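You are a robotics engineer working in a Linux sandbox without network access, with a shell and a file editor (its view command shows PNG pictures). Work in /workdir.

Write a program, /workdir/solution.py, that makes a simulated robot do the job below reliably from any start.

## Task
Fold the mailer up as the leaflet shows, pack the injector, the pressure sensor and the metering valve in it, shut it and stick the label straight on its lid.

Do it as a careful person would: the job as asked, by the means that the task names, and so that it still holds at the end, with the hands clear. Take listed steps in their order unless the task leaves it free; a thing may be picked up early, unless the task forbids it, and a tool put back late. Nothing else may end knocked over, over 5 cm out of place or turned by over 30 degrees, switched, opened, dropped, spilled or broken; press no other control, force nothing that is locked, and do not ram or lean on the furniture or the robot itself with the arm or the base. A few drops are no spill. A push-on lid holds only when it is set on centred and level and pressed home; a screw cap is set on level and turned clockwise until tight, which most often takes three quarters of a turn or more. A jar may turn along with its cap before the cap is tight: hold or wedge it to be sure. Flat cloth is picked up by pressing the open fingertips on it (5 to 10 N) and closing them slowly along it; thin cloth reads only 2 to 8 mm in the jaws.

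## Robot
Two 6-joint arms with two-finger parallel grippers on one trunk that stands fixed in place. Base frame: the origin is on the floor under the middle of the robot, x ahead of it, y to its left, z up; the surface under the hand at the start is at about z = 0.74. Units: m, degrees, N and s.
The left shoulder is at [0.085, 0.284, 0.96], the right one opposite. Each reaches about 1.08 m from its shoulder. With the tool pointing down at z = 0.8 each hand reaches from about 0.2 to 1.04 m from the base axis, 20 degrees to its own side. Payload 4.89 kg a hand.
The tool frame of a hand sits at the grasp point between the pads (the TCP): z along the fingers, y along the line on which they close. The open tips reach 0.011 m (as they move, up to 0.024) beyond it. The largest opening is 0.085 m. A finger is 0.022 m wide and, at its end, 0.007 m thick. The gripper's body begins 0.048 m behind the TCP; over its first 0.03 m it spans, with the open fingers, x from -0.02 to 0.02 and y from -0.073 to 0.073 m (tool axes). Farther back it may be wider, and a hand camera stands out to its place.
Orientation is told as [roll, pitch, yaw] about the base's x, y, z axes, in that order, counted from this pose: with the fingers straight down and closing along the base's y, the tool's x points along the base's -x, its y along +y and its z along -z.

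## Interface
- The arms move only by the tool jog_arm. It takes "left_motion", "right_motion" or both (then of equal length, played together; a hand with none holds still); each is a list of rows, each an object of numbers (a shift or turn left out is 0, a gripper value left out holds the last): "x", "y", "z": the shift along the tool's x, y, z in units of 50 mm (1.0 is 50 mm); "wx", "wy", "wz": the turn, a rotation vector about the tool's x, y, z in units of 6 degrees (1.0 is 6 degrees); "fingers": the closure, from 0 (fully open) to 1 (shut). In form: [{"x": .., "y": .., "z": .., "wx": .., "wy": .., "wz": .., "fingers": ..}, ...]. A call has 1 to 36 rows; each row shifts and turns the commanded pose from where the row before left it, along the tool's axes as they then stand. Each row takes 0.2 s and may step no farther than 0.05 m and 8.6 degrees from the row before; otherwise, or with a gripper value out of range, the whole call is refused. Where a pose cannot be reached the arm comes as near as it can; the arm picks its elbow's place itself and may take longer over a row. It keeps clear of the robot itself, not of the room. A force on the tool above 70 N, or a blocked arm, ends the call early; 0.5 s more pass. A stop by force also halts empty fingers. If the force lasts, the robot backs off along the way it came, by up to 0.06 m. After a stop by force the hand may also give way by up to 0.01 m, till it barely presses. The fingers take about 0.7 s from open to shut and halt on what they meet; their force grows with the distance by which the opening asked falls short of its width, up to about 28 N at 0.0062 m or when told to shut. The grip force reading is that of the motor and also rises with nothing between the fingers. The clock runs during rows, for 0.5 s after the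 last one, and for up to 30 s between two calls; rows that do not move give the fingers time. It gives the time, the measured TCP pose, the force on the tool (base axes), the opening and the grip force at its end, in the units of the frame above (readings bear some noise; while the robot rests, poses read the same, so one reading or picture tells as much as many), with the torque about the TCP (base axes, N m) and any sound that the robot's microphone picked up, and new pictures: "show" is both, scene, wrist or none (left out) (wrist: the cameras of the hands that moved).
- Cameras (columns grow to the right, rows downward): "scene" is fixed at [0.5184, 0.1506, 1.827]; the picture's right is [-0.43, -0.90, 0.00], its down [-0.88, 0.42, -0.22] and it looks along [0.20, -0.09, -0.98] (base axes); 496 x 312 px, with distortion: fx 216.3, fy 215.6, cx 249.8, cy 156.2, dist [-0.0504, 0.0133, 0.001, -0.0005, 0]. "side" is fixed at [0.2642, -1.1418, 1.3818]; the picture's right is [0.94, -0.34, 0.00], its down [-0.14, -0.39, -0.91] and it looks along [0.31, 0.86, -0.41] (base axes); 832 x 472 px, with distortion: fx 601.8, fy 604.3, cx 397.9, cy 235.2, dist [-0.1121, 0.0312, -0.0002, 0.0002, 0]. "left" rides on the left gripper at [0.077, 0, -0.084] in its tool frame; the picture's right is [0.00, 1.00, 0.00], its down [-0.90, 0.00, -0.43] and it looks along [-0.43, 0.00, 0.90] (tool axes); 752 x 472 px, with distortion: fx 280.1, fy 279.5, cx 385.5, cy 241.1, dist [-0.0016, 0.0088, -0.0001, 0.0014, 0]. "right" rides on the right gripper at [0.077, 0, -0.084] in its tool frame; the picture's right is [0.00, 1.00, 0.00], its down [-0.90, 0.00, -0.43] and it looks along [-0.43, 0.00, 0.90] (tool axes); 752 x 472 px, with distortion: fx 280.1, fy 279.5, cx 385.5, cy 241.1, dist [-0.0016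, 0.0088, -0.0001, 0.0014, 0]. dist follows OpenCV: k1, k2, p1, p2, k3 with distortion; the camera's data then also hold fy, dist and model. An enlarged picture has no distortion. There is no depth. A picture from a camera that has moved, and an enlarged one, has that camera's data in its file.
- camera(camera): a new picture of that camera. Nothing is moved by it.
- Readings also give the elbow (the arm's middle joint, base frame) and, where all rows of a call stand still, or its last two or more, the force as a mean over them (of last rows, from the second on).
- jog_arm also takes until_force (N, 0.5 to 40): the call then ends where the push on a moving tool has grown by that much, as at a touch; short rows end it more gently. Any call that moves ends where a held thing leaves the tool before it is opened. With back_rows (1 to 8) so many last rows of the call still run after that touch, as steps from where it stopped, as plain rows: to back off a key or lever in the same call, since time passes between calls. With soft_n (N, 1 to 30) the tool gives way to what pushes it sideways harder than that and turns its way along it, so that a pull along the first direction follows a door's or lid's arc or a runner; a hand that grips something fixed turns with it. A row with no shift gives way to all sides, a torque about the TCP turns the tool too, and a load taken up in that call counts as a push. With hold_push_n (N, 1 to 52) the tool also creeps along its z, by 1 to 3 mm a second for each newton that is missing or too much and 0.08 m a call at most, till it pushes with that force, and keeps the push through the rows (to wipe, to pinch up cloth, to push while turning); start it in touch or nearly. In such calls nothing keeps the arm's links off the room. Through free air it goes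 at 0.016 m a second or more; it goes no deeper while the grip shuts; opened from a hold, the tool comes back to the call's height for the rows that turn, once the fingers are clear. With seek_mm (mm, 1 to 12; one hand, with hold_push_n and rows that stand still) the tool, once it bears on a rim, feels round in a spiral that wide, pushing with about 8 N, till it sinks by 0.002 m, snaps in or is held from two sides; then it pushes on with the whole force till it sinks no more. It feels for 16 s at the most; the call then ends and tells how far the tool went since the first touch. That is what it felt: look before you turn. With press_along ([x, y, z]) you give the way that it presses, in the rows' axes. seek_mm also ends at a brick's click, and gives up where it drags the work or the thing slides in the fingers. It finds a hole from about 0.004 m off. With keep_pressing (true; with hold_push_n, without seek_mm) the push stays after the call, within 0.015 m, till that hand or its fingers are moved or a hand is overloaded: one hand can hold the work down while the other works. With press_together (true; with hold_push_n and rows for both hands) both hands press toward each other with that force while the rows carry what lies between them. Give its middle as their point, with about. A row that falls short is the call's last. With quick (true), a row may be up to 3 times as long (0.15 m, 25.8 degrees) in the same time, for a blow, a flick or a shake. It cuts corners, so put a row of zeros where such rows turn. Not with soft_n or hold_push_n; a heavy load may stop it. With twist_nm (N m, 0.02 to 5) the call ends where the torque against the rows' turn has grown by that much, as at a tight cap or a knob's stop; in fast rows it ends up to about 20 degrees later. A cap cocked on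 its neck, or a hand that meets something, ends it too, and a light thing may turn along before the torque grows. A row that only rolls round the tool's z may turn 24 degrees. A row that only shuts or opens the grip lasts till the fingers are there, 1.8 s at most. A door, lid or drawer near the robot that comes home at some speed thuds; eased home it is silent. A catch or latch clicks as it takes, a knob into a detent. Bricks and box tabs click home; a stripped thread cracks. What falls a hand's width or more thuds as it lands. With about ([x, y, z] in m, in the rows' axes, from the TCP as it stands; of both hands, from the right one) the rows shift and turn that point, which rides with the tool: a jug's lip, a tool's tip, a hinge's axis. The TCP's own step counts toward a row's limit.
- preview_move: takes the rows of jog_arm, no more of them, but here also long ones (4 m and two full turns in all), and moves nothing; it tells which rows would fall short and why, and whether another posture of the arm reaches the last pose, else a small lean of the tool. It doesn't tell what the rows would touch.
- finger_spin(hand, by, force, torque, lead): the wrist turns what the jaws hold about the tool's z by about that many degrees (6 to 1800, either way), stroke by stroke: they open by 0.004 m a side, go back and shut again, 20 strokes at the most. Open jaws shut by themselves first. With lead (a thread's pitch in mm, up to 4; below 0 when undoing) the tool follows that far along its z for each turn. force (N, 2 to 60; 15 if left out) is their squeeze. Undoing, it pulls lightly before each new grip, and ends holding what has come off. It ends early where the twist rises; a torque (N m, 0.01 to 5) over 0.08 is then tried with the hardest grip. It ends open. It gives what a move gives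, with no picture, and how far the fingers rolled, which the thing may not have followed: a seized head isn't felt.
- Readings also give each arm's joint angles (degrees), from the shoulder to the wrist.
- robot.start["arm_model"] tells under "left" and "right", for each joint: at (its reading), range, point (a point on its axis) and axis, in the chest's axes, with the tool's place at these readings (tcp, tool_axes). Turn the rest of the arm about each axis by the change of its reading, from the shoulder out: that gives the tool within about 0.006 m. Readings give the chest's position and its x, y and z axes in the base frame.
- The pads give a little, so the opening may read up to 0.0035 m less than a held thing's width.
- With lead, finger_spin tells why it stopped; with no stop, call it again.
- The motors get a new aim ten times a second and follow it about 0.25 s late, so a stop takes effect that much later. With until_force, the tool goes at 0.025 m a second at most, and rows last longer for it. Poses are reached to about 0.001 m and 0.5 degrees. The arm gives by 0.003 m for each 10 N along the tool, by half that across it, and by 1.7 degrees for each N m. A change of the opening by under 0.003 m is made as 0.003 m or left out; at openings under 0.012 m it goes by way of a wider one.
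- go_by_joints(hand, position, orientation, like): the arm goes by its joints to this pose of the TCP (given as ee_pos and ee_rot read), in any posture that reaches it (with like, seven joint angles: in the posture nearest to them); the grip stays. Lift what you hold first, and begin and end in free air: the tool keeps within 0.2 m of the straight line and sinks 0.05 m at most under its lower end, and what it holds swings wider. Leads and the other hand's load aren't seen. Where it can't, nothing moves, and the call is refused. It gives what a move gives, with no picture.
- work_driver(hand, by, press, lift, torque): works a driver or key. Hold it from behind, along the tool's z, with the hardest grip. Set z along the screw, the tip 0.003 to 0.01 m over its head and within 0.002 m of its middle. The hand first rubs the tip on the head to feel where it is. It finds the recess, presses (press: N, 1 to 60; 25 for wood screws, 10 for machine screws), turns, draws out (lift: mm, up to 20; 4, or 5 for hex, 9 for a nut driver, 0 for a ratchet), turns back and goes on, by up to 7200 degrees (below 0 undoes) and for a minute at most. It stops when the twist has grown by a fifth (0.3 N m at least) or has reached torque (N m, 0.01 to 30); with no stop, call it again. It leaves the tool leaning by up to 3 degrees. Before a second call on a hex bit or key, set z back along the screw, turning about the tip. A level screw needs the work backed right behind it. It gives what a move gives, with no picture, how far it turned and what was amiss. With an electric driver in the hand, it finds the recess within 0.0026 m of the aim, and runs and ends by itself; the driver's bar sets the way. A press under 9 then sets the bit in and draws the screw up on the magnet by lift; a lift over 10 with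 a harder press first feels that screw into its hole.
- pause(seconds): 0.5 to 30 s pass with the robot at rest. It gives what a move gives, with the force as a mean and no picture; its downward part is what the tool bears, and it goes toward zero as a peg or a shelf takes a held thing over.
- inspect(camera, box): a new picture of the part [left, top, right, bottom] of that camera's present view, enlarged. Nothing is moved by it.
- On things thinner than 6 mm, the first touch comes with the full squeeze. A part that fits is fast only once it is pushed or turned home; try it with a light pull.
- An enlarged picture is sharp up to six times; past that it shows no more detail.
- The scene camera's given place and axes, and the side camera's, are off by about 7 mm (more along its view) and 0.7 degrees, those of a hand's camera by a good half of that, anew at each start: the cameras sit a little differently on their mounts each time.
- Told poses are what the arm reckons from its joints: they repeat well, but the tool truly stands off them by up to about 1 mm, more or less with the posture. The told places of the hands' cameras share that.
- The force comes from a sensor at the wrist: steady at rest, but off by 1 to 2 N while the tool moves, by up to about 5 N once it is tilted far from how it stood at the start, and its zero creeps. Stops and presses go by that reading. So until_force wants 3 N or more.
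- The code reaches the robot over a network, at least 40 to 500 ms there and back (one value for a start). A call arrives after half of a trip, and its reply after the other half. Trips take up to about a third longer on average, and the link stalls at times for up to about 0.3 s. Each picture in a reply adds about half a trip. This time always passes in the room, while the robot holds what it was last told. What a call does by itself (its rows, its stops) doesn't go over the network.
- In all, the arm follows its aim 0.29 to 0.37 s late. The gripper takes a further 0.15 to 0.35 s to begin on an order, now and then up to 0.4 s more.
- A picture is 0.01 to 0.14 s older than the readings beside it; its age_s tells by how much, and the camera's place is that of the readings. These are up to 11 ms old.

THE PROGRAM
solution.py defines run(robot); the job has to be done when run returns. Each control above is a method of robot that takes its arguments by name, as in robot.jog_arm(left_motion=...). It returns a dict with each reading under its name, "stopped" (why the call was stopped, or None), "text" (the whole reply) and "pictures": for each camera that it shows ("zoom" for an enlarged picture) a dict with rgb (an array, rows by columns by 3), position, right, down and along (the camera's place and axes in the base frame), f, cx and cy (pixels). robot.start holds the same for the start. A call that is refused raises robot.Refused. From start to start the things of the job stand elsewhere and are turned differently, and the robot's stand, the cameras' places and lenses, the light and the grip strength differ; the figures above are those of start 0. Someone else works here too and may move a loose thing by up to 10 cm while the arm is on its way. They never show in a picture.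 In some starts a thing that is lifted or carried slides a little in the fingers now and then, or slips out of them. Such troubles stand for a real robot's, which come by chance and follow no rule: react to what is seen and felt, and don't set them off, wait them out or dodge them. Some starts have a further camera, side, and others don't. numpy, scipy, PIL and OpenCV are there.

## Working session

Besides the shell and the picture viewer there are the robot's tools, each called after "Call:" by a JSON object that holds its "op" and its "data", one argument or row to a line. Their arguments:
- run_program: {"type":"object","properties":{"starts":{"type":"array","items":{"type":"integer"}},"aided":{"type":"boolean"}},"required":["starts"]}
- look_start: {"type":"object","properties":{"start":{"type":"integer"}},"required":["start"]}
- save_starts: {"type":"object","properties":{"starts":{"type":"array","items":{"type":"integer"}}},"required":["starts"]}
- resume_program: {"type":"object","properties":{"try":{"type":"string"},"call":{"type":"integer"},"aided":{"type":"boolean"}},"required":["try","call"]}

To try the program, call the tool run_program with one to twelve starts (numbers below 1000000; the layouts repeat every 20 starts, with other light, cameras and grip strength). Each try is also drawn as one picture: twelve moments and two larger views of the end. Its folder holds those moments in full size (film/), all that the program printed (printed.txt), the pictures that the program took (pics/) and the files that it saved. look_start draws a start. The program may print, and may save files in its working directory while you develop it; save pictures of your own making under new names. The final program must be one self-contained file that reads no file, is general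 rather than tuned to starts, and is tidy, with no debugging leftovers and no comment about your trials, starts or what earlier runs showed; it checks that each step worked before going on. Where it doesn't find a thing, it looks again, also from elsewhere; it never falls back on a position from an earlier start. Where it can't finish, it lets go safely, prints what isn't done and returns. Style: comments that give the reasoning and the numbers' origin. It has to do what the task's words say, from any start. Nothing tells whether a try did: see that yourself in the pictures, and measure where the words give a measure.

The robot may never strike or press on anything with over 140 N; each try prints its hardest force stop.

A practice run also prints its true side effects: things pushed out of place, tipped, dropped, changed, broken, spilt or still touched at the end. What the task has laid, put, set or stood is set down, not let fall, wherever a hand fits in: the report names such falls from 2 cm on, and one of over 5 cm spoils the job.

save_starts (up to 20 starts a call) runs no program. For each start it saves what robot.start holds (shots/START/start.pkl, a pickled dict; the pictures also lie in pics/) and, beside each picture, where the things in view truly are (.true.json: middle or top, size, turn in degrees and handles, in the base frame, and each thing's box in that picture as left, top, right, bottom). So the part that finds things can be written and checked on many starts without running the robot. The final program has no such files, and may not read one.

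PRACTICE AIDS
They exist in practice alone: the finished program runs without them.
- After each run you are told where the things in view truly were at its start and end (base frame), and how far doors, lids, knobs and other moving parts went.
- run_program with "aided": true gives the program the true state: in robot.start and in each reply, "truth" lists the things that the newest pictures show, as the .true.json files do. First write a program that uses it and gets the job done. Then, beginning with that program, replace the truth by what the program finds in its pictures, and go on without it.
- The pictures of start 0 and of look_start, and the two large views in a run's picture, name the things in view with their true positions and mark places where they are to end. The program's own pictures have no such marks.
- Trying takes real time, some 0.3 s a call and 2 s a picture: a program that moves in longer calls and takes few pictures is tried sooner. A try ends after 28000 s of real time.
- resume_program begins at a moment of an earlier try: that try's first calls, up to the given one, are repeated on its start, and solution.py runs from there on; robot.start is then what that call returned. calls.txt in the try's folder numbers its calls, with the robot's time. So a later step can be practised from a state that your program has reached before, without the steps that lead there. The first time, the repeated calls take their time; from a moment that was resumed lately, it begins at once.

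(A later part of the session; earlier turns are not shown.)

```bash
cd /workdir && cat f/e_job.py f/g_parts.py f/h_place.py
```

```text
# ---------------------------------------------------------------- keeping track

POSE_SPREAD = {'x': 8, 'y': 8, 'yaw': 4}


class Job:
    """What is known about the table and the things on it, and the looks that keep it up to date."""

    def __init__(self, robot):
        self.robot, self.rig = robot, Rig(robot)
        self.mounts = {s: np.zeros(6) for s in HAND}
        self.mailer = {}        # x, y, yaw and the angles of its creases
        self.parts = {}         # name: (frame, the side that a port is on)
        self.holding = {}       # side: how that hand holds the mailer down
        self.edge = self.left_end = self.leaflet = self.label = None

    @property
    def box(self):
        return frame_of(self.mailer)

    def angle(self, crease):
        return self.mailer.get(crease, 0.0)

    def picture(self, s):
        data = self.robot.camera(camera=HAND[s])['pictures'][HAND[s]]
        DEV.picture(self, s, data)  #dev
        return Picture(data, self.mounts[s], min(max(self.rig.gap(s), 0), OPEN))

    def pictures_from(self, waypoints):
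        """Moves hands to their waypoints in free air and takes a picture with each."""
        try:
            self.rig.move({s: [waypoint] for s, waypoint in waypoints.items()})
        except Bump as why:
            if 'out of reach' not in str(why):    # a picture from short of there may do as well
                raise
        return [self.picture(s) for s in waypoints]

    def lookout(self, s):
        """Where a hand waits: clear of every fold, with the mailer in view."""
        b = self.box
        return viewpoint(b.world((s * 200, -120, 310)), b.world((s * 10, 25, 20)), b.yaw + 90 + s * 20)[:2]

    def look(self, folded=None):
        """Sees with the free hands where the mailer is and how far its creases stand.
        folded: the creases that were worked on, with the angles at which they should rest."""
        folded = folded or {}
        DEV.before(self)  #dev
        pictures = self.pictures_from({s: self.lookout(s) for s in HAND if s not in self.holding})
        self.mailer = track_mailer(pictures, self.mailer, folded)
        DEV.look(self, pictures, folded)  #dev

    def back_off(self):
        """Lets go and lifts both hands straight out of the work."""
        for s in HAND:
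            for _ in range(2):
                try:
                    self.rig.lift_off(s, max(50, 200 - self.rig.pose(s)[0][2]))
                    break
                except Bump:
                    continue
        self.holding.clear()

    def insist(self, what, act, done, tries=3):
        """Repeats an action, which ends with a look, till the look shows its result."""
        for _ in range(tries):
            DEV.say(self, 'try ' + what)  #dev
            try:
                act()
            except Bump:
                self.back_off()
                self.look()
            if done():
                return
        raise GiveUp(what)


def track_mailer(pictures, state, folded):
    between = lambda k, creases: {c: state.get(c, 0) + k * (folded[c] - state.get(c, 0)) for c in creases}
    state = max(({**state, **between(k, folded)} for k in (1, 0.5, 0)), key=lambda guess: agreement(pictures, guess))
    state, _ = climb(pictures, state, {'x': 12, 'y': 12, 'yaw': 4, **{crease: 24 for crease in folded}}, 3)
    spread = {**POSE_SPREAD, **{crease: 6 for crease in PANELS if state.get(crease)}}
    return refine(pictures, state, spread)[0]


# ---------------------------------------------------------------- the survey

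def find_blank(job):
    """Finds the flat blank and, on it, how the hand cameras really sit: its size is known, and
    views with the wrists turned both ways tell a camera's offset from the blank's place."""
    for x, y, z in ((440, 200, 480), (420, 260, 540), (520, 170, 520), (440, 200, 480)):
        wide = job.pictures_from({s: viewpoint(V(x, -s * y, z), V(x + 240, -s * (y - 50), 0)) for s in HAND})
        state, seen = search_mailer(wide, {})
        if seen < 500:    # cm^2; the blank has 960
            continue
        middle, pictures = frame_of(state).world((0, 50, 0)), list(wide)
        for back, out, up, yaw in ((-20, 240, 380, 65), (160, 130, 360, -45)):
            pictures += job.pictures_from({s: viewpoint(middle + V(-back, -s * out, up), middle, s * yaw) for s in HAND})
        for mount in job.mounts.values():
            mount[:] = 0
        state, _ = refine(pictures, state, POSE_SPREAD, list(job.mounts.values()))
        # All views agree on one place unless someone moved the blank meanwhile.
        if all(refine([picture], state, {'x': 0.01})[1] > 50 for picture in pictures):
            job.mailer, _ = refine(pictures, state, POSE_SPREAD, list(job.mounts.values()))
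            DEV.look(job, pictures, {}, False)  #dev
            return wide
    raise GiveUp('the blank was not found')


def feel_edge(job, about):
    """The table's near edge by touch, to the right of the blank. The pictures put it up to 35 mm
    too near, as they take the top's front face for table."""
    rig, y = job.rig, min(corners(job.mailer)[:, 1].min() - 40, -200)
    at = lambda x, z: Frame(x, y, 0).at((0, 0, z), DOWN)
    for x in about - V(25, 85):
        rig.go(1, at(x, 200), at(x, 12))
        if not rig.go(1, at(x, -12), step=4, until_force=5):
            touched = rig.go(1, at(x + 170, -12), step=2.5, until_force=4)
            front = rig.tip(1)[0]
            rig.go(1, at(front - 20, -12), at(front - 20, 200))
            if touched:
                return front + PAD_HALF_WIDTH
        rig.go(1, at(x, 200))
    raise GiveUp("the table's edge was not found")


def overhead(x, y, height):
    return viewpoint(V(x - 30, y, height), V(x, y, 0))


def parts_in(picture, names):
    """The named parts that a picture shows."""
    found = {}
    for name in PATTERNS:
        matches = [(score, frame, port) for port, pattern in zip((1, -1), PATTERNS[name]) for score, frame in pattern.find(picture)]
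        # The injector's yellow cap beside its black body looks a little like the sensor.
        taken = [frame.world((17, port * 21, 0)) for other, (frame, port) in found.items() if other == 'injector']
        for score, frame, port in sorted(matches, key=lambda match: -match[0]):
            if score > 0.5 and all(np.linalg.norm(frame.world((-8, 0, 0)) - cap) > 14 for cap in taken):
                found[name] = Frame(*frame.origin[:2], frame.yaw), port
                DEV.part(name, score, found[name])  #dev
                break
    return {name: found[name] for name in names if name in found}


def find_parts(job, names):
    """Looks over the left of the table, then farther round, till all the named parts are seen."""
    missing = set(names)
    for x, y, height in ((190, 300, 400), (100, 380, 330), (310, 280, 330), (120, 150, 360), (300, 100, 360), (200, -50, 420)):
        if missing:
            picture, = job.pictures_from({-1: overhead(job.edge + x, y, height)})
            found = parts_in(picture, missing)
            job.parts.update(found)
            missing -= set(found)
    if missing:
        raise GiveUp(f'not found: {", ".join(sorted(missing))}')


def find_feeder(job):
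    for x, y in ((250, -370), (160, -330), (360, -300), (330, -480), (160, -480), (250, -180)):
        picture, = job.pictures_from({1: viewpoint(V(job.edge + x - 130, y, 430), V(job.edge + x, y, 0))})
        matches = FEEDER.find(picture)
        if matches and matches[0][0] > 0.42:
            job.label = LABEL.find(picture, matches[0][1])[0][1]
            DEV.part('label', matches[0][0], (job.label, 1))  #dev
            return
    raise GiveUp('the label feeder was not found')


def survey(job):
    right, left = find_blank(job)
    about, job.left_end = table_bounds(left, right)
    job.leaflet = leaflet_foot([left, right], about)
    job.edge = about + 20
    find_parts(job, PATTERNS)
    job.edge = feel_edge(job, about)
    find_feeder(job)
    DEV.say(job, f'edge {about:.0f} {job.edge:.1f} left {job.left_end} leaflet {job.leaflet.origin.round()} {job.leaflet.yaw}')  #dev


# ---------------------------------------------------------------- handling the parts

# name: (where along it to grip, near its centre of mass; its width there; the rectangle it covers)
GRIPS = {'metering valve': (3, 22, (-35, 37, -21, 21)),
         'pressure sensor': (-2, 23, (-31, 32, -13, 13)),
         'injector': (-10, 19, (-75, 75, -12, 28))}
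GRIP_HEIGHT = 5.5    # of the fingertips over what the part lies on: the pads then span its axis


def upright(yaw):
    return rot('z', yaw) @ DOWN


def spinning(start, end, yaw0, yaw1):
    """A level path between two TCP places with the wrist turning from one yaw to the other the
    way that the numbers go, which keeps it off the end of its range."""
    return [(start + (end - start) * k, upright(yaw0 + (yaw1 - yaw0) * k)) for k in (1 / 3, 2 / 3, 1)]


def pick_up(job, name, height):
    """Lifts a part with the left hand. Returns the wrist's yaw, or None if the part didn't come."""
    rig, (along_part, width, _) = job.rig, GRIPS[name]
    wide = width + 22
    for _ in range(4):
        part = job.parts[name][0]
        yaw = wrap(part.yaw, 180)
        at = lambda z, gap: part.at((along_part, 0, z), upright(yaw - part.yaw), gap)
        rig.sync(-1)
        here, axes = rig.aim[-1]
        above = at(80, wide)[0]
        above[2] = max(here[2] / 2, 150)
        rig.go(-1, *spinning(here, above, math.degrees(math.atan2(-axes[0, 1], axes[1, 1])), yaw))
        # A last look from close by, as it may have been moved since it was seen.
        seen = parts_in(job.pictures_from({-1: at(80, 60)})[0], [name])
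        if not seen:
            rig.go(-1, (above,))
            find_parts(job, [name])
            continue
        job.parts.update(seen)
        part, was = seen[name][0], part
        if np.linalg.norm(part.origin - was.origin) < 12 and abs(wrap(part.yaw - was.yaw)) < 15:
            yaw += wrap(part.yaw - was.yaw)
            break
    else:
        return None
    rig.go(-1, at(38, wide))
    if not rig.go(-1, at(GRIP_HEIGHT + 1, wide), step=5, until_force=6):
        rig.go(-1, (*at(GRIP_HEIGHT, width)[:2], 0), (), (), (), step=4)
        if 12 < rig.gap(-1) < 32 and not rig.go(-1, at(height, width)[:2], (), step=25, carrying=True) and rig.gap(-1) > 12:
            return yaw
    let_fall_clear(job, name)
    return None


def let_fall_clear(job, name):
    """After a miss or a slip: opens, rises and finds the part again."""
    DEV.say(job, f'SLIP or miss {name}')  #dev
    job.rig.go(-1, (None, None, 50), (), (job.rig.aim[-1][0] + 120 * UP,))
    find_parts(job, [name])


def set_down(job, name, path, seat, out):
    """Carries the held part along a path, lowers it toward seat till it rests, lets go and draws
    back to out. Returns whether it was still in the fingers when it got there."""
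    rig = job.rig
    lost = rig.go(-1, *path, carrying=True) or rig.go(-1, seat, step=3, until_force=3.5, carrying=True) == 'lost'
    if lost or rig.gap(-1) < 12:
        let_fall_clear(job, name)
        return False
    rig.go(-1, (None, None, GRIPS[name][1] + 6), ())
    rig.go(-1, out, step=15)
    rig.sync(-1)
    return True


def move_part(job, name, to):
    """Sets a part down at another place on the table, carried just over the others."""
    yaw = pick_up(job, name, 40)
    if yaw is None:
        return
    part, port = job.parts[name]
    along_part, width, _ = GRIPS[name]
    last = yaw + wrap(to.yaw - part.yaw)
    at = lambda z: to.at((along_part, 0, z), upright(last - to.yaw), width)[:2]
    if set_down(job, name, spinning(job.rig.aim[-1][0], at(40)[0], yaw, last) + [at(14)], at(-2), at(90)):
        job.parts[name] = to, port


# ---------------------------------------------------------------- bringing the blank to the edge
# A finger can't get under card that lies flat, so the blank is folded where its front wall and the
# front corners of its end flaps overhang the table's edge.

OVERHANG = 15    # from the table's edge to the middle of the base
# Rectangles (u0, u1, v0, v1) about that place which the folding hands and the card sweep:
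# lower than a part is high, and lower than the feeder is.
LOW_SWEEP = [(-275, 275, -100, 235), (-140, 140, 235, 310)]
HIGH_SWEEP = [(0, 305, -100, 128), (0, 240, 128, 158), (0, 337, 35, 100), (0, 140, 158, 310)]
FEEDER_OUTLINE = [(-60, 60, -7, 111), (-45, 45, -30, 0)]
LEAFLET_OUTLINE = [(-210, 210, 0, 200)]
# Where a finger may drag the blank. On small panels the table's friction acts close under it.
DRAG_POINTS = [(s * u, v, 0) for s in HAND for u, v in ((185, 25), (122, -70), (122, 70), (112, 155))]


def cloud(frame, rectangles, step=6):
    """Points (x, y) all over rectangles in a frame."""
    points = [(u, v, 0) for u0, u1, v0, v1 in rectangles
              for u in np.linspace(u0, u1, int((u1 - u0) / step) + 2) for v in np.linspace(v0, v1, int((v1 - v0) / step) + 2)]
    return frame.world(points)[:, :2]


def part_cloud(name, frame, port):
    u0, u1, v0, v1 = GRIPS[name][2]
    return cloud(frame, [(u0, u1, *sorted((port * v0, port * v1)))], 8)


def blank_points():
    """Points all over the flat blank and along its rim."""
    points = []
    for _, _, _, outline in PANELS.values():
        ring = V(*outline, outline[0])
        points += [np.linspace(a, b, int(np.linalg.norm(b - a) / 14) + 2)[:-1] for a, b in zip(ring, ring[1:])]
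        points += [[p for p in np.mgrid[-210:211:30, -90:241:30].reshape(2, -1).T
                    if cv2.pointPolygonTest(ring.astype(np.float32), tuple(map(float, p)), False) > 0] or ring[:1]]
    return np.pad(np.vstack(points), ((0, 0), (0, 1)))


def plan_route(job, goal, fixed):
    """Frames that take the blank to goal, and the points that it passes over. It goes straight, or
    by way of a place with room to turn; whichever is shortest, keeps off the feeder and the
    leaflet, and has the fewest parts in its way."""
    start, points, pivot = job.box, blank_points(), V(0, 50, 0)    # it is most compact about that point
    parts = [KDTree(part_cloud(name, *part)) for name, part in job.parts.items()]
    needed = min(15, fixed.query(start.world(points)[:, :2])[0].min() - 3)
    first, last, swing = start.world(pivot)[:2], goal.world(pivot)[:2], wrap(goal.yaw - start.yaw)
    plans = [[(*first, 0), (*last, swing)]]
    for x, y in itertools.product((25, 60, 95), (0, 40, 80, 120)):
        spot = last + (x, y)
        for turn in (swing, swing - math.copysign(360, swing)) if abs(swing) > 110 else (swing,):
            plans += [[(*first, 0), (*spot, 0), (*spot, turn), (*last, turn)], [(*first, 0), (*spot, turn), (*last, turn)]]
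    best = None
    for plan in plans:
        plan, poses = V(*plan), []
        for a, b in zip(plan, plan[1:]):
            poses += list(np.linspace(a, b, int(max(np.linalg.norm((b - a)[:2]) / 10, abs(b - a)[2] / 3.5)) + 2)[1:])
        route = [Frame(*((x, y) - (rot('z', start.yaw + turn) @ pivot)[:2]), start.yaw + turn) for x, y, turn in poses]
        swept = np.vstack([frame.world(points)[:, :2] for frame in route])
        room = min(fixed.query(swept, distance_upper_bound=20)[0].min(), 20)
        cost = len(route) + 100 * max(needed - room, 0) + 200 * (drag_stroke(job, route, fixed)[0] == 0)
        cost += 25 * sum(part.query(swept, distance_upper_bound=12)[0].min() < 12 for part in parts)
        if best is None or cost < best[0]:
            best = cost, route, swept
    return best[1:]


def drag_stroke(job, route, fixed):
    """How many frames of a route two fingers can follow without a new hold, and their two points.
    They have to stay over the table, off the feeder and the leaflet, and the hands side by side."""
    tracks = np.array([frame.world(DRAG_POINTS)[:, :2] for frame in [job.box] + route])
    free = (tracks[..., 0] > job.edge + 22) & (fixed.query(tracks)[0] > 50)
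    strokes = []
    for left, right in itertools.permutations(range(len(DRAG_POINTS)), 2):
        apart = tracks[:, left, 1] - tracks[:, right, 1]
        count = int(np.cumprod(free[:, left] & free[:, right] & (apart > 215)).sum())
        strokes.append((max(count - 1, 0), apart[:max(count, 1)].mean(), {-1: DRAG_POINTS[left], 1: DRAG_POINTS[right]}))
    count, _, points = max(strokes, key=lambda stroke: stroke[:2])
    return count, points


def drag(job, route, points):
    """Two shut fingers press 6 mm into their give, about 14 N each; they grip the card better than
    the card does the table."""
    rig, start = job.rig, job.box
    at = lambda frame, s, z: frame.at(V(*points[s]) + z * UP, upright(-frame.yaw))
    rig.move({s: [at(start, s, 130), at(start, s, 8)] for s in HAND})
    rig.move({s: [at(start, s, -3)] for s in HAND}, step=4)
    rig.move({s: [at(frame, s, -3) for frame in route] + [()] for s in HAND}, step=12)
    rig.move({s: [at(route[-1], s, 10), at(route[-1], s, 130)] for s in HAND})
    job.mailer.update(x=route[-1].origin[0], y=route[-1].origin[1], yaw=wrap(route[-1].yaw))


def free_spot(job, name, busy, fixed):
    """The nearest place for a part that is clear of the work, with room for the fingers round it."""
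    part, port = job.parts[name]
    others = KDTree(np.vstack([part_cloud(other, *place) for other, place in job.parts.items() if other != name]))
    spots = []
    for yaw in part.yaw + V(0, -wrap(part.yaw, 180), -wrap(part.yaw - 90, 180)):
        shape = part_cloud(name, Frame(0, 0, yaw), port)
        places = np.mgrid[job.edge:min(job.edge + 450, 960):15, 100:job.left_end:15].reshape(2, -1).T
        points = places[:, None] + shape
        room = np.min([busy.query(points)[0] - 20, fixed.query(points)[0] - 50, others.query(points)[0] - 35,
                       points[..., 0] - job.edge - 40, job.left_end - 25 - points[..., 1]], (0, 2))
        cost = np.linalg.norm(places - part.origin[:2], axis=1) + abs(yaw - part.yaw) - 30 * np.minimum(room, 0)
        spots.append((cost.min(), Frame(*places[np.argmin(cost)], yaw)))
    return min(spots, key=lambda spot: spot[0])[1]


def bring_to_edge(job):
    """Moves the parts that are in the way aside and drags the blank to where it is folded: as far
    right as the feeder allows, so that few parts have to be moved."""
    feeder = cloud(job.label, FEEDER_OUTLINE)
    fixed = KDTree(np.vstack([feeder, cloud(job.leaflet, LEAFLET_OUTLINE)]))
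    for y in range(-50, 151, 10):
        goal = Frame(job.edge + OVERHANG, y, -90)
        if KDTree(feeder).query(cloud(goal, HIGH_SWEEP))[0].min() > 18:
            break
    for _ in range(16):
        route, swept = plan_route(job, goal, fixed)
        busy = KDTree(np.vstack([swept, cloud(goal, LOW_SWEEP, 8)]))
        in_the_way = [name for name, part in job.parts.items() if busy.query(part_cloud(name, *part))[0].min() < 12]
        off = goal.local(job.box.origin)
        DEV.say(job, f'goal {goal.origin.round()} off {off.round()} route {len(route)} way {in_the_way}')  #dev
        try:
            if in_the_way:
                name = max(in_the_way, key=lambda name: job.parts[name][0].origin[1])
                move_part(job, name, free_spot(job, name, busy, fixed))
                if len(in_the_way) > 1:
                    continue
                find_parts(job, PATTERNS)
            elif abs(off[0]) < 10 and abs(off[1]) < 4.5 and abs(wrap(job.box.yaw - goal.yaw)) < 2.5:
                return
            else:
                count, points = drag_stroke(job, route, fixed)
                DEV.say(job, f'stroke {count} {points}')  #dev
                drag(job, route[:max(count, 1)], points)
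        except Bump:
            job.back_off()
        middle = job.box.world((0, 50, 0))
        DEV.before(job)  #dev
        pictures = job.pictures_from({s: viewpoint(middle + V(-150, -s * 170, 340), middle, s * 20) for s in HAND})
        job.mailer = track_mailer(pictures, job.mailer, {})
        DEV.look(job, pictures, {}, False)  #dev
    raise GiveUp("the blank could not be brought to the table's edge")
```

```bash
cd /workdir && cat f/i_fold.py f/z_run.py devhooks.py
```

```text
# ---------------------------------------------------------------- holding the mailer down
# Folding a crease takes 3 to 25 N and the mailer weighs next to nothing, so one hand always holds it.

def astride(job, s, u, v=18, lean=10, force=40):
    """Two open fingertips on the floor, far enough apart to keep the mailer from turning."""
    at = lambda z: job.box.at((u, v, z), tool(-90, lean), OPEN, on=UP)
    job.rig.go(s, at(110 if lean < 45 else 25), at(8))
    job.rig.go(s, at(-4), step=4)
    job.rig.press(s, force)


def flat_side(s, lean, spin):
    """The side of the shut fingers toward an end wall, the wrist tipped forward off the lid."""
    return rot('x', 14) @ sided(s, 0, lean, spin)


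def pin(job, s):
    """The shut fingers on the floor at one end, once the walls leave no room for open ones."""
    b = job.box
    at = lambda z: b.at((s * 63, 4, z), flat_side(s, 8, 90), on=UP)
    job.rig.go(s, b.at((s * 95, -30, 130), tool(-90, 20)), at(100), at(10))
    job.rig.go(s, at(-4), step=4)
    job.rig.press(s, 40)


def brace(job, s):
    """A fingertip on the upper edge of each ear at one end. Closing them pulls both long walls upright."""
    b, rig = job.box, job.rig

    def at(wall, down):
        lean = np.clip((wall - 69) * 0.45, 0, 10)
        # The spot on the ear lies 42.8 up its wall and 31 in from it.
        v, z = HALF_WIDTH + 42.8 * cosd(wall) - 31 * sind(wall), CARD / 2 + 42.8 * sind(wall) + 31 * cosd(wall)
        return b.at((s * WALL_LENGTH, 0.37 * lean, z - down), tool(-90, lean, 90 * s), 2 * (v - PAD_THICKNESS))

    rig.go(s, at(56, -70), at(56, -6))
    rig.go(s, at(56, 13), step=4)
    rig.go(s, *[at(wall, 13) for wall in (62, 68, 74)], at(80, 12), at(85, 11.5), at(89, 11), (), (), (), ())
    job.mailer.update({'front wall': 90, 'back wall': 90})


def steady(job, s):
    """The shut fingers on top of an end roll, clear of the lid."""
    b, axes = job.box, sided(s, 0, 20, 90)
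    job.rig.go(s, b.at((s * 150, -10, 170), axes), b.at((s * 115, 0, 85), axes), b.at((s * 104, 0, 62), axes))
    job.rig.go(s, b.at((s * 104, 0, 51), axes), step=4)
    job.rig.press(s, 25)


def let_go(job, folded=None):
    if job.holding:
        for s in job.holding:
            job.rig.lift_off(s, 125)
        job.holding.clear()
        job.look(folded)


def take_hold(job, s, way, *where):
    """Holds the mailer in one of these ways, and looks whether it still lay where the hand came down."""
    for _ in range(4):
        if job.holding.get(s) == (way, *where):
            return
        let_go(job)
        before = job.box
        way(job, s, *where)
        job.holding[s] = (way, *where)
        job.look()
        if np.linalg.norm(before.local(job.box.origin)) > 14:
            let_go(job)
    raise GiveUp('the mailer could not be held')


def slide(job, s, overhang):
    """The holding hand drags the mailer till the middle of its base is that far behind the table's edge."""
    by = job.edge + overhang - job.mailer['x']
    job.rig.press(s, 40, (job.rig.aim[s][0] + V(by, 0, 0),), step=6)
    job.mailer['x'] += by
    let_go(job)


# ---------------------------------------------------------------- the long walls and their ears
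# A crease springs back to 0.55 of how far it was bent, less 5 degrees. So the walls are bent as far
# as their flat ears allow and the ears right over, and they rest at about 60 and 90 degrees.

def long_wall(side, angle, height, u):
    """A point on the outside of the back (+1) or front (-1) wall, and that face's normal."""
    up, normal = V(0, side * cosd(angle), sind(angle)), V(0, side * sind(angle), -cosd(angle))
    return V(u, side * HALF_WIDTH, CARD / 2) + height * up + CARD / 2 * normal, normal


def edge_at(job, u):
    """The v at which the table's edge passes under the mailer."""
    b = job.box
    return (job.edge - b.world((u, 0, 0))[0]) / b.axes[0, 1]


def raise_back_wall(job):
    """Pressing on the overhang tips the blank about the table's edge, so that a left finger gets
    under the tuck flap. It lifts lid and wall as one, then pushes the wall itself over."""
    b, rig, edge = job.box, job.rig, edge_at(job, -20)
    scooping, pushing = tool(180, 52), tool(160, 50, 4)

    def tipping(angle, off=0):
        normal = V(0, -sind(angle), cosd(angle))
        p = V(-20, edge, 0) + (edge + 78) * V(0, -cosd(angle), -sind(angle)) + (CARD + off) * normal
        return b.at(p, tool(-90, 40), on=normal)

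    def scoop(u, z):
        return b.at((u, 211, z), scooping, OPEN, on=UP, finger=-UP)

    def lift(angle, height=163, axes=scooping):
        p, normal = long_wall(1, angle, height, -72)
        return b.at(p + normal * 16 * cosd(angle), axes, OPEN, on=normal, finger=-UP)

    def push(angle, height=42, u=-70):
        p, normal = long_wall(1, angle, height, u)
        return b.at(p, pushing, on=normal)

    rig.move({1: [tipping(0, 110), tipping(0, 10)], -1: [scoop(-115, 110), scoop(-115, 3)]})
    rig.go(1, *map(tipping, range(0, 13, 3)))
    rig.go(-1, scoop(-72, 3))
    rig.go(1, *map(tipping, range(9, -1, -3)), tipping(0, 20))
    astride(job, 1, -20, 0, 58, 28)
    rig.go(-1, *map(lift, range(15, 76, 15)), lift(90, 163, pushing), lift(92, 95, pushing), (None, None, 0))
    rig.go(-1, *map(push, (94, 105, 120, 130, 140, 146)))
    rig.go(-1, *map(push, (130, 110, 90, 72, 66)), push(66, 55, -175), b.at((-175, -10, 130), sided(-1, 0, 35)))
    rig.lift_off(1, 60)
    job.look({'back wall': 65})


def raise_front_wall(job):
    """The right fingers come up from under the overhang. They lean no more than they must, as the
    wrist would otherwise come down on the robot's own plate."""
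    take_hold(job, -1, astride, -100)
    b, rig = job.box, job.rig

    def push(angle, lean=38, height=42):
        p, normal = long_wall(-1, angle, height, 10)
        return b.at(p, tool(-90, lean), on=normal)

    rig.go(1, *[b.at(p, tool(-90, 38)) for p in ((50, -145, 70), (10, -122, 0), (10, -104, -17))],
           push(0, 38, 46), *map(push, range(20, 101, 20)), push(120, 35), push(135, 30), push(146, 30, 44))
    rig.go(1, *[push(angle, 30) for angle in (125, 100, 75)], b.at((10, -95, 70), tool(-90, 30)), b.at((120, -110, 150), tool()))
    job.look({'front wall': 66})


def fold_ears(job, s):
    """The shut fingers sweep each ear round its crease. The wall gives way inward as they do."""
    take_hold(job, -s, astride, -s * 100)
    b, rig = job.box, job.rig

    def at(side, wall, fold, toward, lean, off=0):
        hinge, normal = long_wall(side, wall, 14, s * WALL_LENGTH)
        out, face = V(s, 0, 0) * cosd(fold) - normal * sind(fold), V(s, 0, 0) * sind(fold) + normal * cosd(fold)
        return b.at(hinge - CARD / 2 * normal + 32 * out + (CARD / 2 + off) * face, sided(s, toward, lean), on=face)

    rig.go(s, *[b.at(p, sided(s, -70, 28)) for p in ((s * 135, -105, 90), (s * 134, -80, 15))],
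           *[at(-1, *step) for step in ((78, 10, -70, 28), (78, 40, -45, 30), (76, 70, -20, 30), (74, 100, 0, 28),
                                        (71, 130, 10, 18), (67, 155, 20, 8), (62, 175, 0, 0))])
    rig.go(s, at(-1, 76, 150, 0, 0, 8), b.at((s * 70, -15, 75), tool()))
    rig.go(s, *[b.at(p, sided(s, 10, 48)) for p in ((s * 170, 0, 75), (s * 170, 88, 40), (s * 132, 84, 16))],
           *[at(1, *step) for step in ((76, 10, 10, 48), (76, 40, 5, 46), (74, 70, -10, 40), (72, 100, -30, 30),
                                       (69, 130, -50, 20), (65, 155, -70, 15), (60, 175, -70, 15))])
    rig.go(s, at(1, 74, 150, -70, 15, 8), b.at((s * 70, 10, 85), sided(s, -70, 15)))
    job.look({f'{HAND[s]} front ear': 89, f'{HAND[s]} back ear': 89, 'front wall': 56, 'back wall': 57})


# ---------------------------------------------------------------- the end walls

def end_flap(s, outer, bend, reach, v):
    """A point on the outside of an inner end wall and that face's normal, with the outer wall raised
    by outer and the two creases above it bent by bend together."""
    toward = lambda angle: V(s * cosd(angle), 0, sind(angle))
    normal = -toward(outer + bend + 90)
    return (V(s * HALF_LENGTH, v, CARD / 2) + OUTER_WALL * toward(outer) + WALL_TOP * toward(outer + bend / 2)
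            + reach * toward(outer + bend) + CARD / 2 * normal), normal


def raise_end_wall(job, s):
    """From under its overhanging corner. It then rests at about 50 degrees, with room behind it."""
    # The right hand is still astride the right ears when the left wall is raised.
    spot = 100 if s < 0 else -35
    take_hold(job, -s, astride, spot)
    if not -26 < edge_at(job, s * 192) < -7:
        slide(job, -s, job.mailer['x'] - job.edge + edge_at(job, s * 192) + OVERHANG)
        take_hold(job, -s, astride, spot)
    b, rig, u, v = job.box, job.rig, s * 197, edge_at(job, s * 192) - 15

    def at(outer, bend, reach, v, toward, lean, off=0):
        p, normal = end_flap(s, outer, bend, reach, v)
        return b.at(p + off * normal, sided(s, toward, lean, -toward), on=normal)

    under = ((u + s * 45, v - 12, 110), (u + s * 45, v - 12, -5), (u + s * 28, v - 8, -19), (u, v, -19), (u, v, 0), (u - s * 4, v, 20))
    rig.go(s, *[b.at(p, sided(s, -16, 53, 16)) for p in under],
           at(35, 0, 32, -26, -16, 54), at(50, 0, 32, -24, -14, 54), at(65, 0, 34, -20, -10, 50),
           at(80, 0, 36, -12, -5, 42), at(97, 10, 38, 0, 0, 32), at(104, 25, 38, 0, 0, 25))
    rig.go(s, at(90, 10, 38, 0, 0, 35), at(70, 0, 38, 0, 0, 48), at(50, 0, 42, 0, 0, 55, 5), b.at((s * 190, -30, 150), sided(s, 0, 30)))
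    job.look({f'{HAND[s]} outer wall': 50})


def roll_over(job, s):
    """Pushes the outer wall up and the inner wall over the ears and down between the long walls."""
    b = job.box

    def at(outer, bend, reach, lean):
        p, normal = end_flap(s, outer, bend, reach, 2)
        return b.at(p, flat_side(s, lean, -90 * s), on=normal)

    job.rig.go(s, b.at((s * 228, -20, 140), flat_side(s, 30, -90 * s)), b.at((s * 222, -2, 36), flat_side(s, 42, -90 * s)),
               at(32, 4, 36, 42), at(45, 6, 34, 44), at(60, 3, 34, 44), at(75, 6, 38, 42), at(90, 12, 42, 36), at(92, 45, 44, 28))
    job.rig.go(s, at(91, 70, 43, 18), at(91, 90, 41, 8))
    job.rig.go(s, at(91, 110, 38, 2), at(90, 135, 34, 0))


def latch(job, s, braced):
    """The inner wall's tab scrapes along the floor to its slot. A finger that drags downward meanwhile
    jams it, so each push starts a little above where the fingertip is. Once the foot is home the
    wall is dragged down into the slot, and its top is pressed till it clicks."""
    b, rig = job.box, job.rig
    at = lambda u, z, lean=-7: b.at((s * (u - PAD_HALF_WIDTH), 6, z), flat_side(s, lean, -90 * s))
    here = lambda: b.local(rig.tip(s))[::2] * (s, 1) + (PAD_HALF_WIDTH, 0)
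    aim = 84
    rig.go(s, at(69, 24, -3), at(69, 13), at(aim, 14), step=5)
    for _ in range(8):
        was, z = here()
        aim += 6.5 if aim < 95 else 2.5
        rig.go(s, at(aim, min(z + 1.5, 17)), step=4)
        if -s * rig.force(s) @ b.axes[:, 0] > 11 and 94 < here()[0] < was + 1:
            break
    if braced:
        rig.press(-s, 14, rows=8)    # a hard brace pinches the wall between the long ones
    u, z = here()
    rig.go(s, at(u + 3.5, z), at(u + 3.5, z - 12), (), step=2)
    u, z = here()
    rig.go(s, at(u - 3, z - 2), at(u - 8, z - 1), step=2)    # back first: friction would lift it out again
    rig.go(s, at(u - 14, z + 6, 0), at(u - 14, 70, 0))
    top = lambda z: b.at((s * 98, 0.12 * max(0, 56 - z), z), flat_side(s, 0, -90 * s), on=UP)
    rig.go(s, top(68), top(56), top(38), step=8)
    rig.go(s, top(56), top(75), b.at((s * 130, -25, 130), flat_side(s, 10, -90 * s)))


def roll_in(job, s):
    """The inner wall only passes between upright long walls. For the first roll the other hand
    braces them; that roll then holds them for the second."""
    braced = s > 0
    if job.mailer['x'] < job.edge + 50:
        take_hold(job, -1, astride, -35)
        slide(job, -1, 66)    # all of the floor has to be borne by the table
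    take_hold(job, -s, brace if braced else pin)
    roll_over(job, s)
    if braced:
        job.rig.press(-s, 34)
    latch(job, s, braced)
    rolled = {f'{HAND[s]} outer wall': 90, f'{HAND[s]} wall top': 94, f'{HAND[s]} inner wall': 85}
    job.look(rolled)
    if braced:
        let_go(job, {**rolled, 'front wall': 89, 'back wall': 89})


# ---------------------------------------------------------------- the job

def folding(act, *side, **least):
    """A step that repeats an action till the creases named stand at the given angles at least."""
    def step(job):
        prefix = HAND[side[0]] + ' ' if side else ''
        job.insist(act.__name__, lambda: act(job, *side), lambda: all(job.angle(prefix + crease.replace('_', ' ')) > angle for crease, angle in least.items()))
    return step


def packing(name):
    def step(job):
        let_go(job)
        job.insist(name, lambda: pack_part(job, name), lambda: in_box(job, name), 5)
    return step


STEPS = [
    ('find everything', survey),
    ("bring the blank to the table's edge", bring_to_edge),
    ('raise the back wall', folding(raise_back_wall, back_wall=45)),
    ('raise the front wall', folding(raise_front_wall, front_wall=45)),
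    ('fold in the right ears', folding(fold_ears, 1, front_ear=60, back_ear=60)),
    ('fold in the left ears', folding(fold_ears, -1, front_ear=60, back_ear=60)),
    ('raise the left end wall', folding(raise_end_wall, -1, outer_wall=32)),
    ('raise the right end wall', folding(raise_end_wall, 1, outer_wall=32)),
    ('roll in the right end wall', folding(roll_in, 1, outer_wall=84, wall_top=84, inner_wall=75)),
    ('roll in the left end wall', folding(roll_in, -1, outer_wall=84, wall_top=84, inner_wall=75)),
    ('fold in the left wing', folding(fold_wing, -1, lid_wing=78)),
    ('fold in the right wing', folding(fold_wing, 1, lid_wing=78)),
    ('fold in the tuck flap', folding(fold_tuck_flap, tuck_flap=50)),
    *[(f'pack the {name}', packing(name)) for name in SEATS],
    ('shut the lid', folding(shut_lid, lid=85)),
    ('stick on the label', stick_label)]


def run(robot):
    job = Job(robot)
    for i, (what, step) in enumerate(STEPS):
        if DEV.skip(job, i, what): continue  #dev
        try:
            step(job)
        except (GiveUp, Bump, robot.Refused) as why:
            job.back_off()
            print(f'Not done ({why}): ' + '; '.join(what for what, _ in STEPS[i:]))
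            return
    print('Done.')
import pickle, sys, base64, time
TIPS = {'latch', 'roll_over', 'seat_tab'}
class Dev:
    def __init__(s):
        s.n = 0; s.now = {}; s.truth = {}; s.fresh = set(); s.looks = []; s.pics = []; s.states = {}; s.f = None; s.clock = 0; s.started = False
    def out(s, text):
        if s.f is None: s.f = open('log.txt', 'w')
        s.f.write(text + '\n'); s.f.flush()
    def wrap(s, job):
        robot, dev = job.robot, s
        class R:
            start, Refused = robot.start, robot.Refused
            def __getattr__(_, k):
                def call(**kw):
                    try: r = getattr(robot, k)(**kw)
                    except robot.Refused as e:
                        dev.out(f'REFUSED {k} {e}'); raise
                    dev.shot = sorted(r.get('pictures') or {}); dev.n += 1; dev.clock = r.get('clock', dev.clock); dev.note(r); return r
                return call
        job.robot = job.rig.robot = R(); s.note(robot.start)
    def note(s, r):
        s.now = {t['name']: t for t in r.get('truth') or []}
        s.truth.update(s.now); s.fresh |= set(s.now)
    def skip(s, job, i, what):
        if not s.started:
            s.started = True; s.job = job; s.wrap(job)
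            if RESUME:
                s.clock = job.robot.start['clock']; st = min(pickle.loads(base64.b64decode(RESUME)), key=lambda st: abs(st['clock'] - s.clock) + sum(np.linalg.norm(st['aim'][h][0] - job.rig.aim[h][0]) for h in HAND)); s.first = st.pop('step'); s.n = st.pop('call')
                job.rig.aim = st.pop('aim'); job.rig.clicks = st.pop('clicks')
                job.mailer, job.mounts, job.edge, job.left_end = st['mailer'], st['mounts'], st['edge'], st['left_end']
                job.parts = {n: (Frame(*f), p) for n, (f, p) in st['parts'].items()}
                job.label, job.leaflet = Frame(*st['label']), Frame(*st['leaflet'])
                job.holding = {k: (globals()[v[0]], *v[1:]) for k, v in st['holding'].items()}
            else: s.first = 0
        if i < s.first or i > LAST + 1 or i > s.first + COUNT: return True
        s.out(f'=== step {i} {what} call {s.n} t={s.clock:.0f}')
        if i:
            F = lambda f: (float(f.origin[0]), float(f.origin[1]), float(f.yaw), float(f.origin[2]))
            s.states[i] = dict(step=i, call=s.n, clock=s.clock, aim=dict(job.rig.aim), clicks=job.rig.clicks, mailer=dict(job.mailer), mounts={k: v.copy() for k, v in job.mounts.items()}, edge=job.edge, left_end=job.left_end,
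                               parts={n: (F(f), p) for n, (f, p) in job.parts.items()}, label=F(job.label), leaflet=F(job.leaflet), holding={k: (v[0].__name__, *v[1:]) for k, v in job.holding.items()})
            pickle.dump(s.states, open('states.pkl', 'wb'))
        return i > LAST or i >= s.first + COUNT
    @staticmethod
    def short(n): return ''.join(w[0] for w in n.split()) if ' ' in n else n
    def angles(s):
        T = s.now
        a = ' '.join(f"{s.short(n[7:])}={t['now']:.0f}" for n, t in sorted(T.items()) if abs(t.get('now', 0)) > 1.5 and n.startswith('mailer'))
        m = T.get('mailer')
        return a + (f" ({m['centre'][0] * 1000:.0f} {m['centre'][1] * 1000:.0f} {m['yaw']:.0f} t{m['tilt']})" if m else '')
    def reply(s, rig, paths, options):
        fr = sys._getframe(2)
        while fr.f_code.co_name in ('go', 'press', 'move', 'lift_off', 'pictures_from', '<lambda>'): fr = fr.f_back
        r = rig.reply; hands = ''
        for h in (-1, 1):
            aim = paths[h][:36][-1][0] if h in paths else rig.aim[h][0]
            hands += f" {'LR'[h > 0] if h in paths else 'lr'[h > 0]}{np.round(rig.force(h)).astype(int).tolist()}e{np.linalg.norm(rig.pose(h)[0] - aim):.0f}g{rig.gap(h):.0f}".replace(', ', ',')
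        if fr.f_code.co_name in TIPS:
            for h in paths: hands += ' @' + ','.join(f'{c:.1f}' for c in s.job.box.local(rig.tip(h)))
        extra = [l[:110] for l in r['text'].split('\n') if not l.startswith(('stops so far', 'left_', 'right_', 'chest', 'clock', 'left joints', 'right joints', 'truth')) and l.strip()]
        s.out(f"{s.n} {fr.f_code.co_name}+{fr.f_lineno - fr.f_code.co_firstlineno} t{s.clock:.0f}{hands} {s.angles()} {extra if extra else ''}")
    def picture(s, job, side, data):
        s.pics.append((s.n, side, job.rig.gap(side)))
        s.looks.append(dict(kind='picture', pic=s.pics[-1], truth=dict(s.now), mounts={k: v.copy() for k, v in job.mounts.items()}, by=sys._getframe(3).f_code.co_name))
    def true_state(s):
        st = {n[7:]: t['now'] for n, t in s.truth.items() if n.startswith('mailer ') and 'now' in t and n in s.fresh}
        if 'mailer' in s.fresh:
            m = s.truth['mailer']; st.update(x=m['centre'][0] * 1000, y=m['centre'][1] * 1000, yaw=m['yaw'])
        return st
    def before(s, job):
        s.prior = dict(job.mailer); s.fresh = set()
    def look(s, job, pictures, folded, *a):
        tr = s.true_state()
        s.looks.append(dict(kind='look', pics=s.pics[-len(pictures):], prior=getattr(s, 'prior', None), folded=folded, est=dict(job.mailer), truth=tr, mounts={k: v.copy() for k, v in job.mounts.items()}))
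        pickle.dump(s.looks, open('looks.pkl', 'wb'))
        m = job.mailer
        err = {k: (wrap(m.get(k, 0) - v) if k == 'yaw' else m.get(k, 0) - v) for k, v in tr.items()}
        text = f"LOOK {[p[0] for p in s.pics[-len(pictures):]]} ({m['x']:.1f} {m['y']:.1f} {m['yaw']:.1f}) "
        text += ('err ' + ' '.join(f'{s.short(k)}{e:+.1f}' for k, e in err.items() if k in ('x', 'y', 'yaw') or abs(e) > 4)) if tr else ' '.join(f'{s.short(k)}={v:.0f}' for k, v in m.items() if k not in ('x', 'y', 'yaw'))
        if OVERRIDE:
            bad = [k for k, e in err.items() if abs(e) > {'x': 2.5, 'y': 2.5, 'yaw': 1.5}.get(k, 4)]
            for k in bad: m[k] = tr[k]
            if set(bad) & {'x', 'y', 'yaw'}: text += ' OVERRIDE'
        s.out(text); s.fresh = set()
    def say(s, job, text): s.out('# ' + text)
    def part(s, name, score, found):
        f, port = found; t = s.truth.get(name); text = f'PART {name} {score:.2f} port {port} {f.origin[:2].round()} {f.yaw:.0f}'
        if t: text += f" truth {f.local(V(*t['centre']) * 1000)[:2].round(1)} {wrap(t['yaw'] - f.yaw):.0f} tilt {t['tilt']} z {t['centre'][2] * 1000 - 740:.0f}"
        s.out(text)
DEV = Dev()
```

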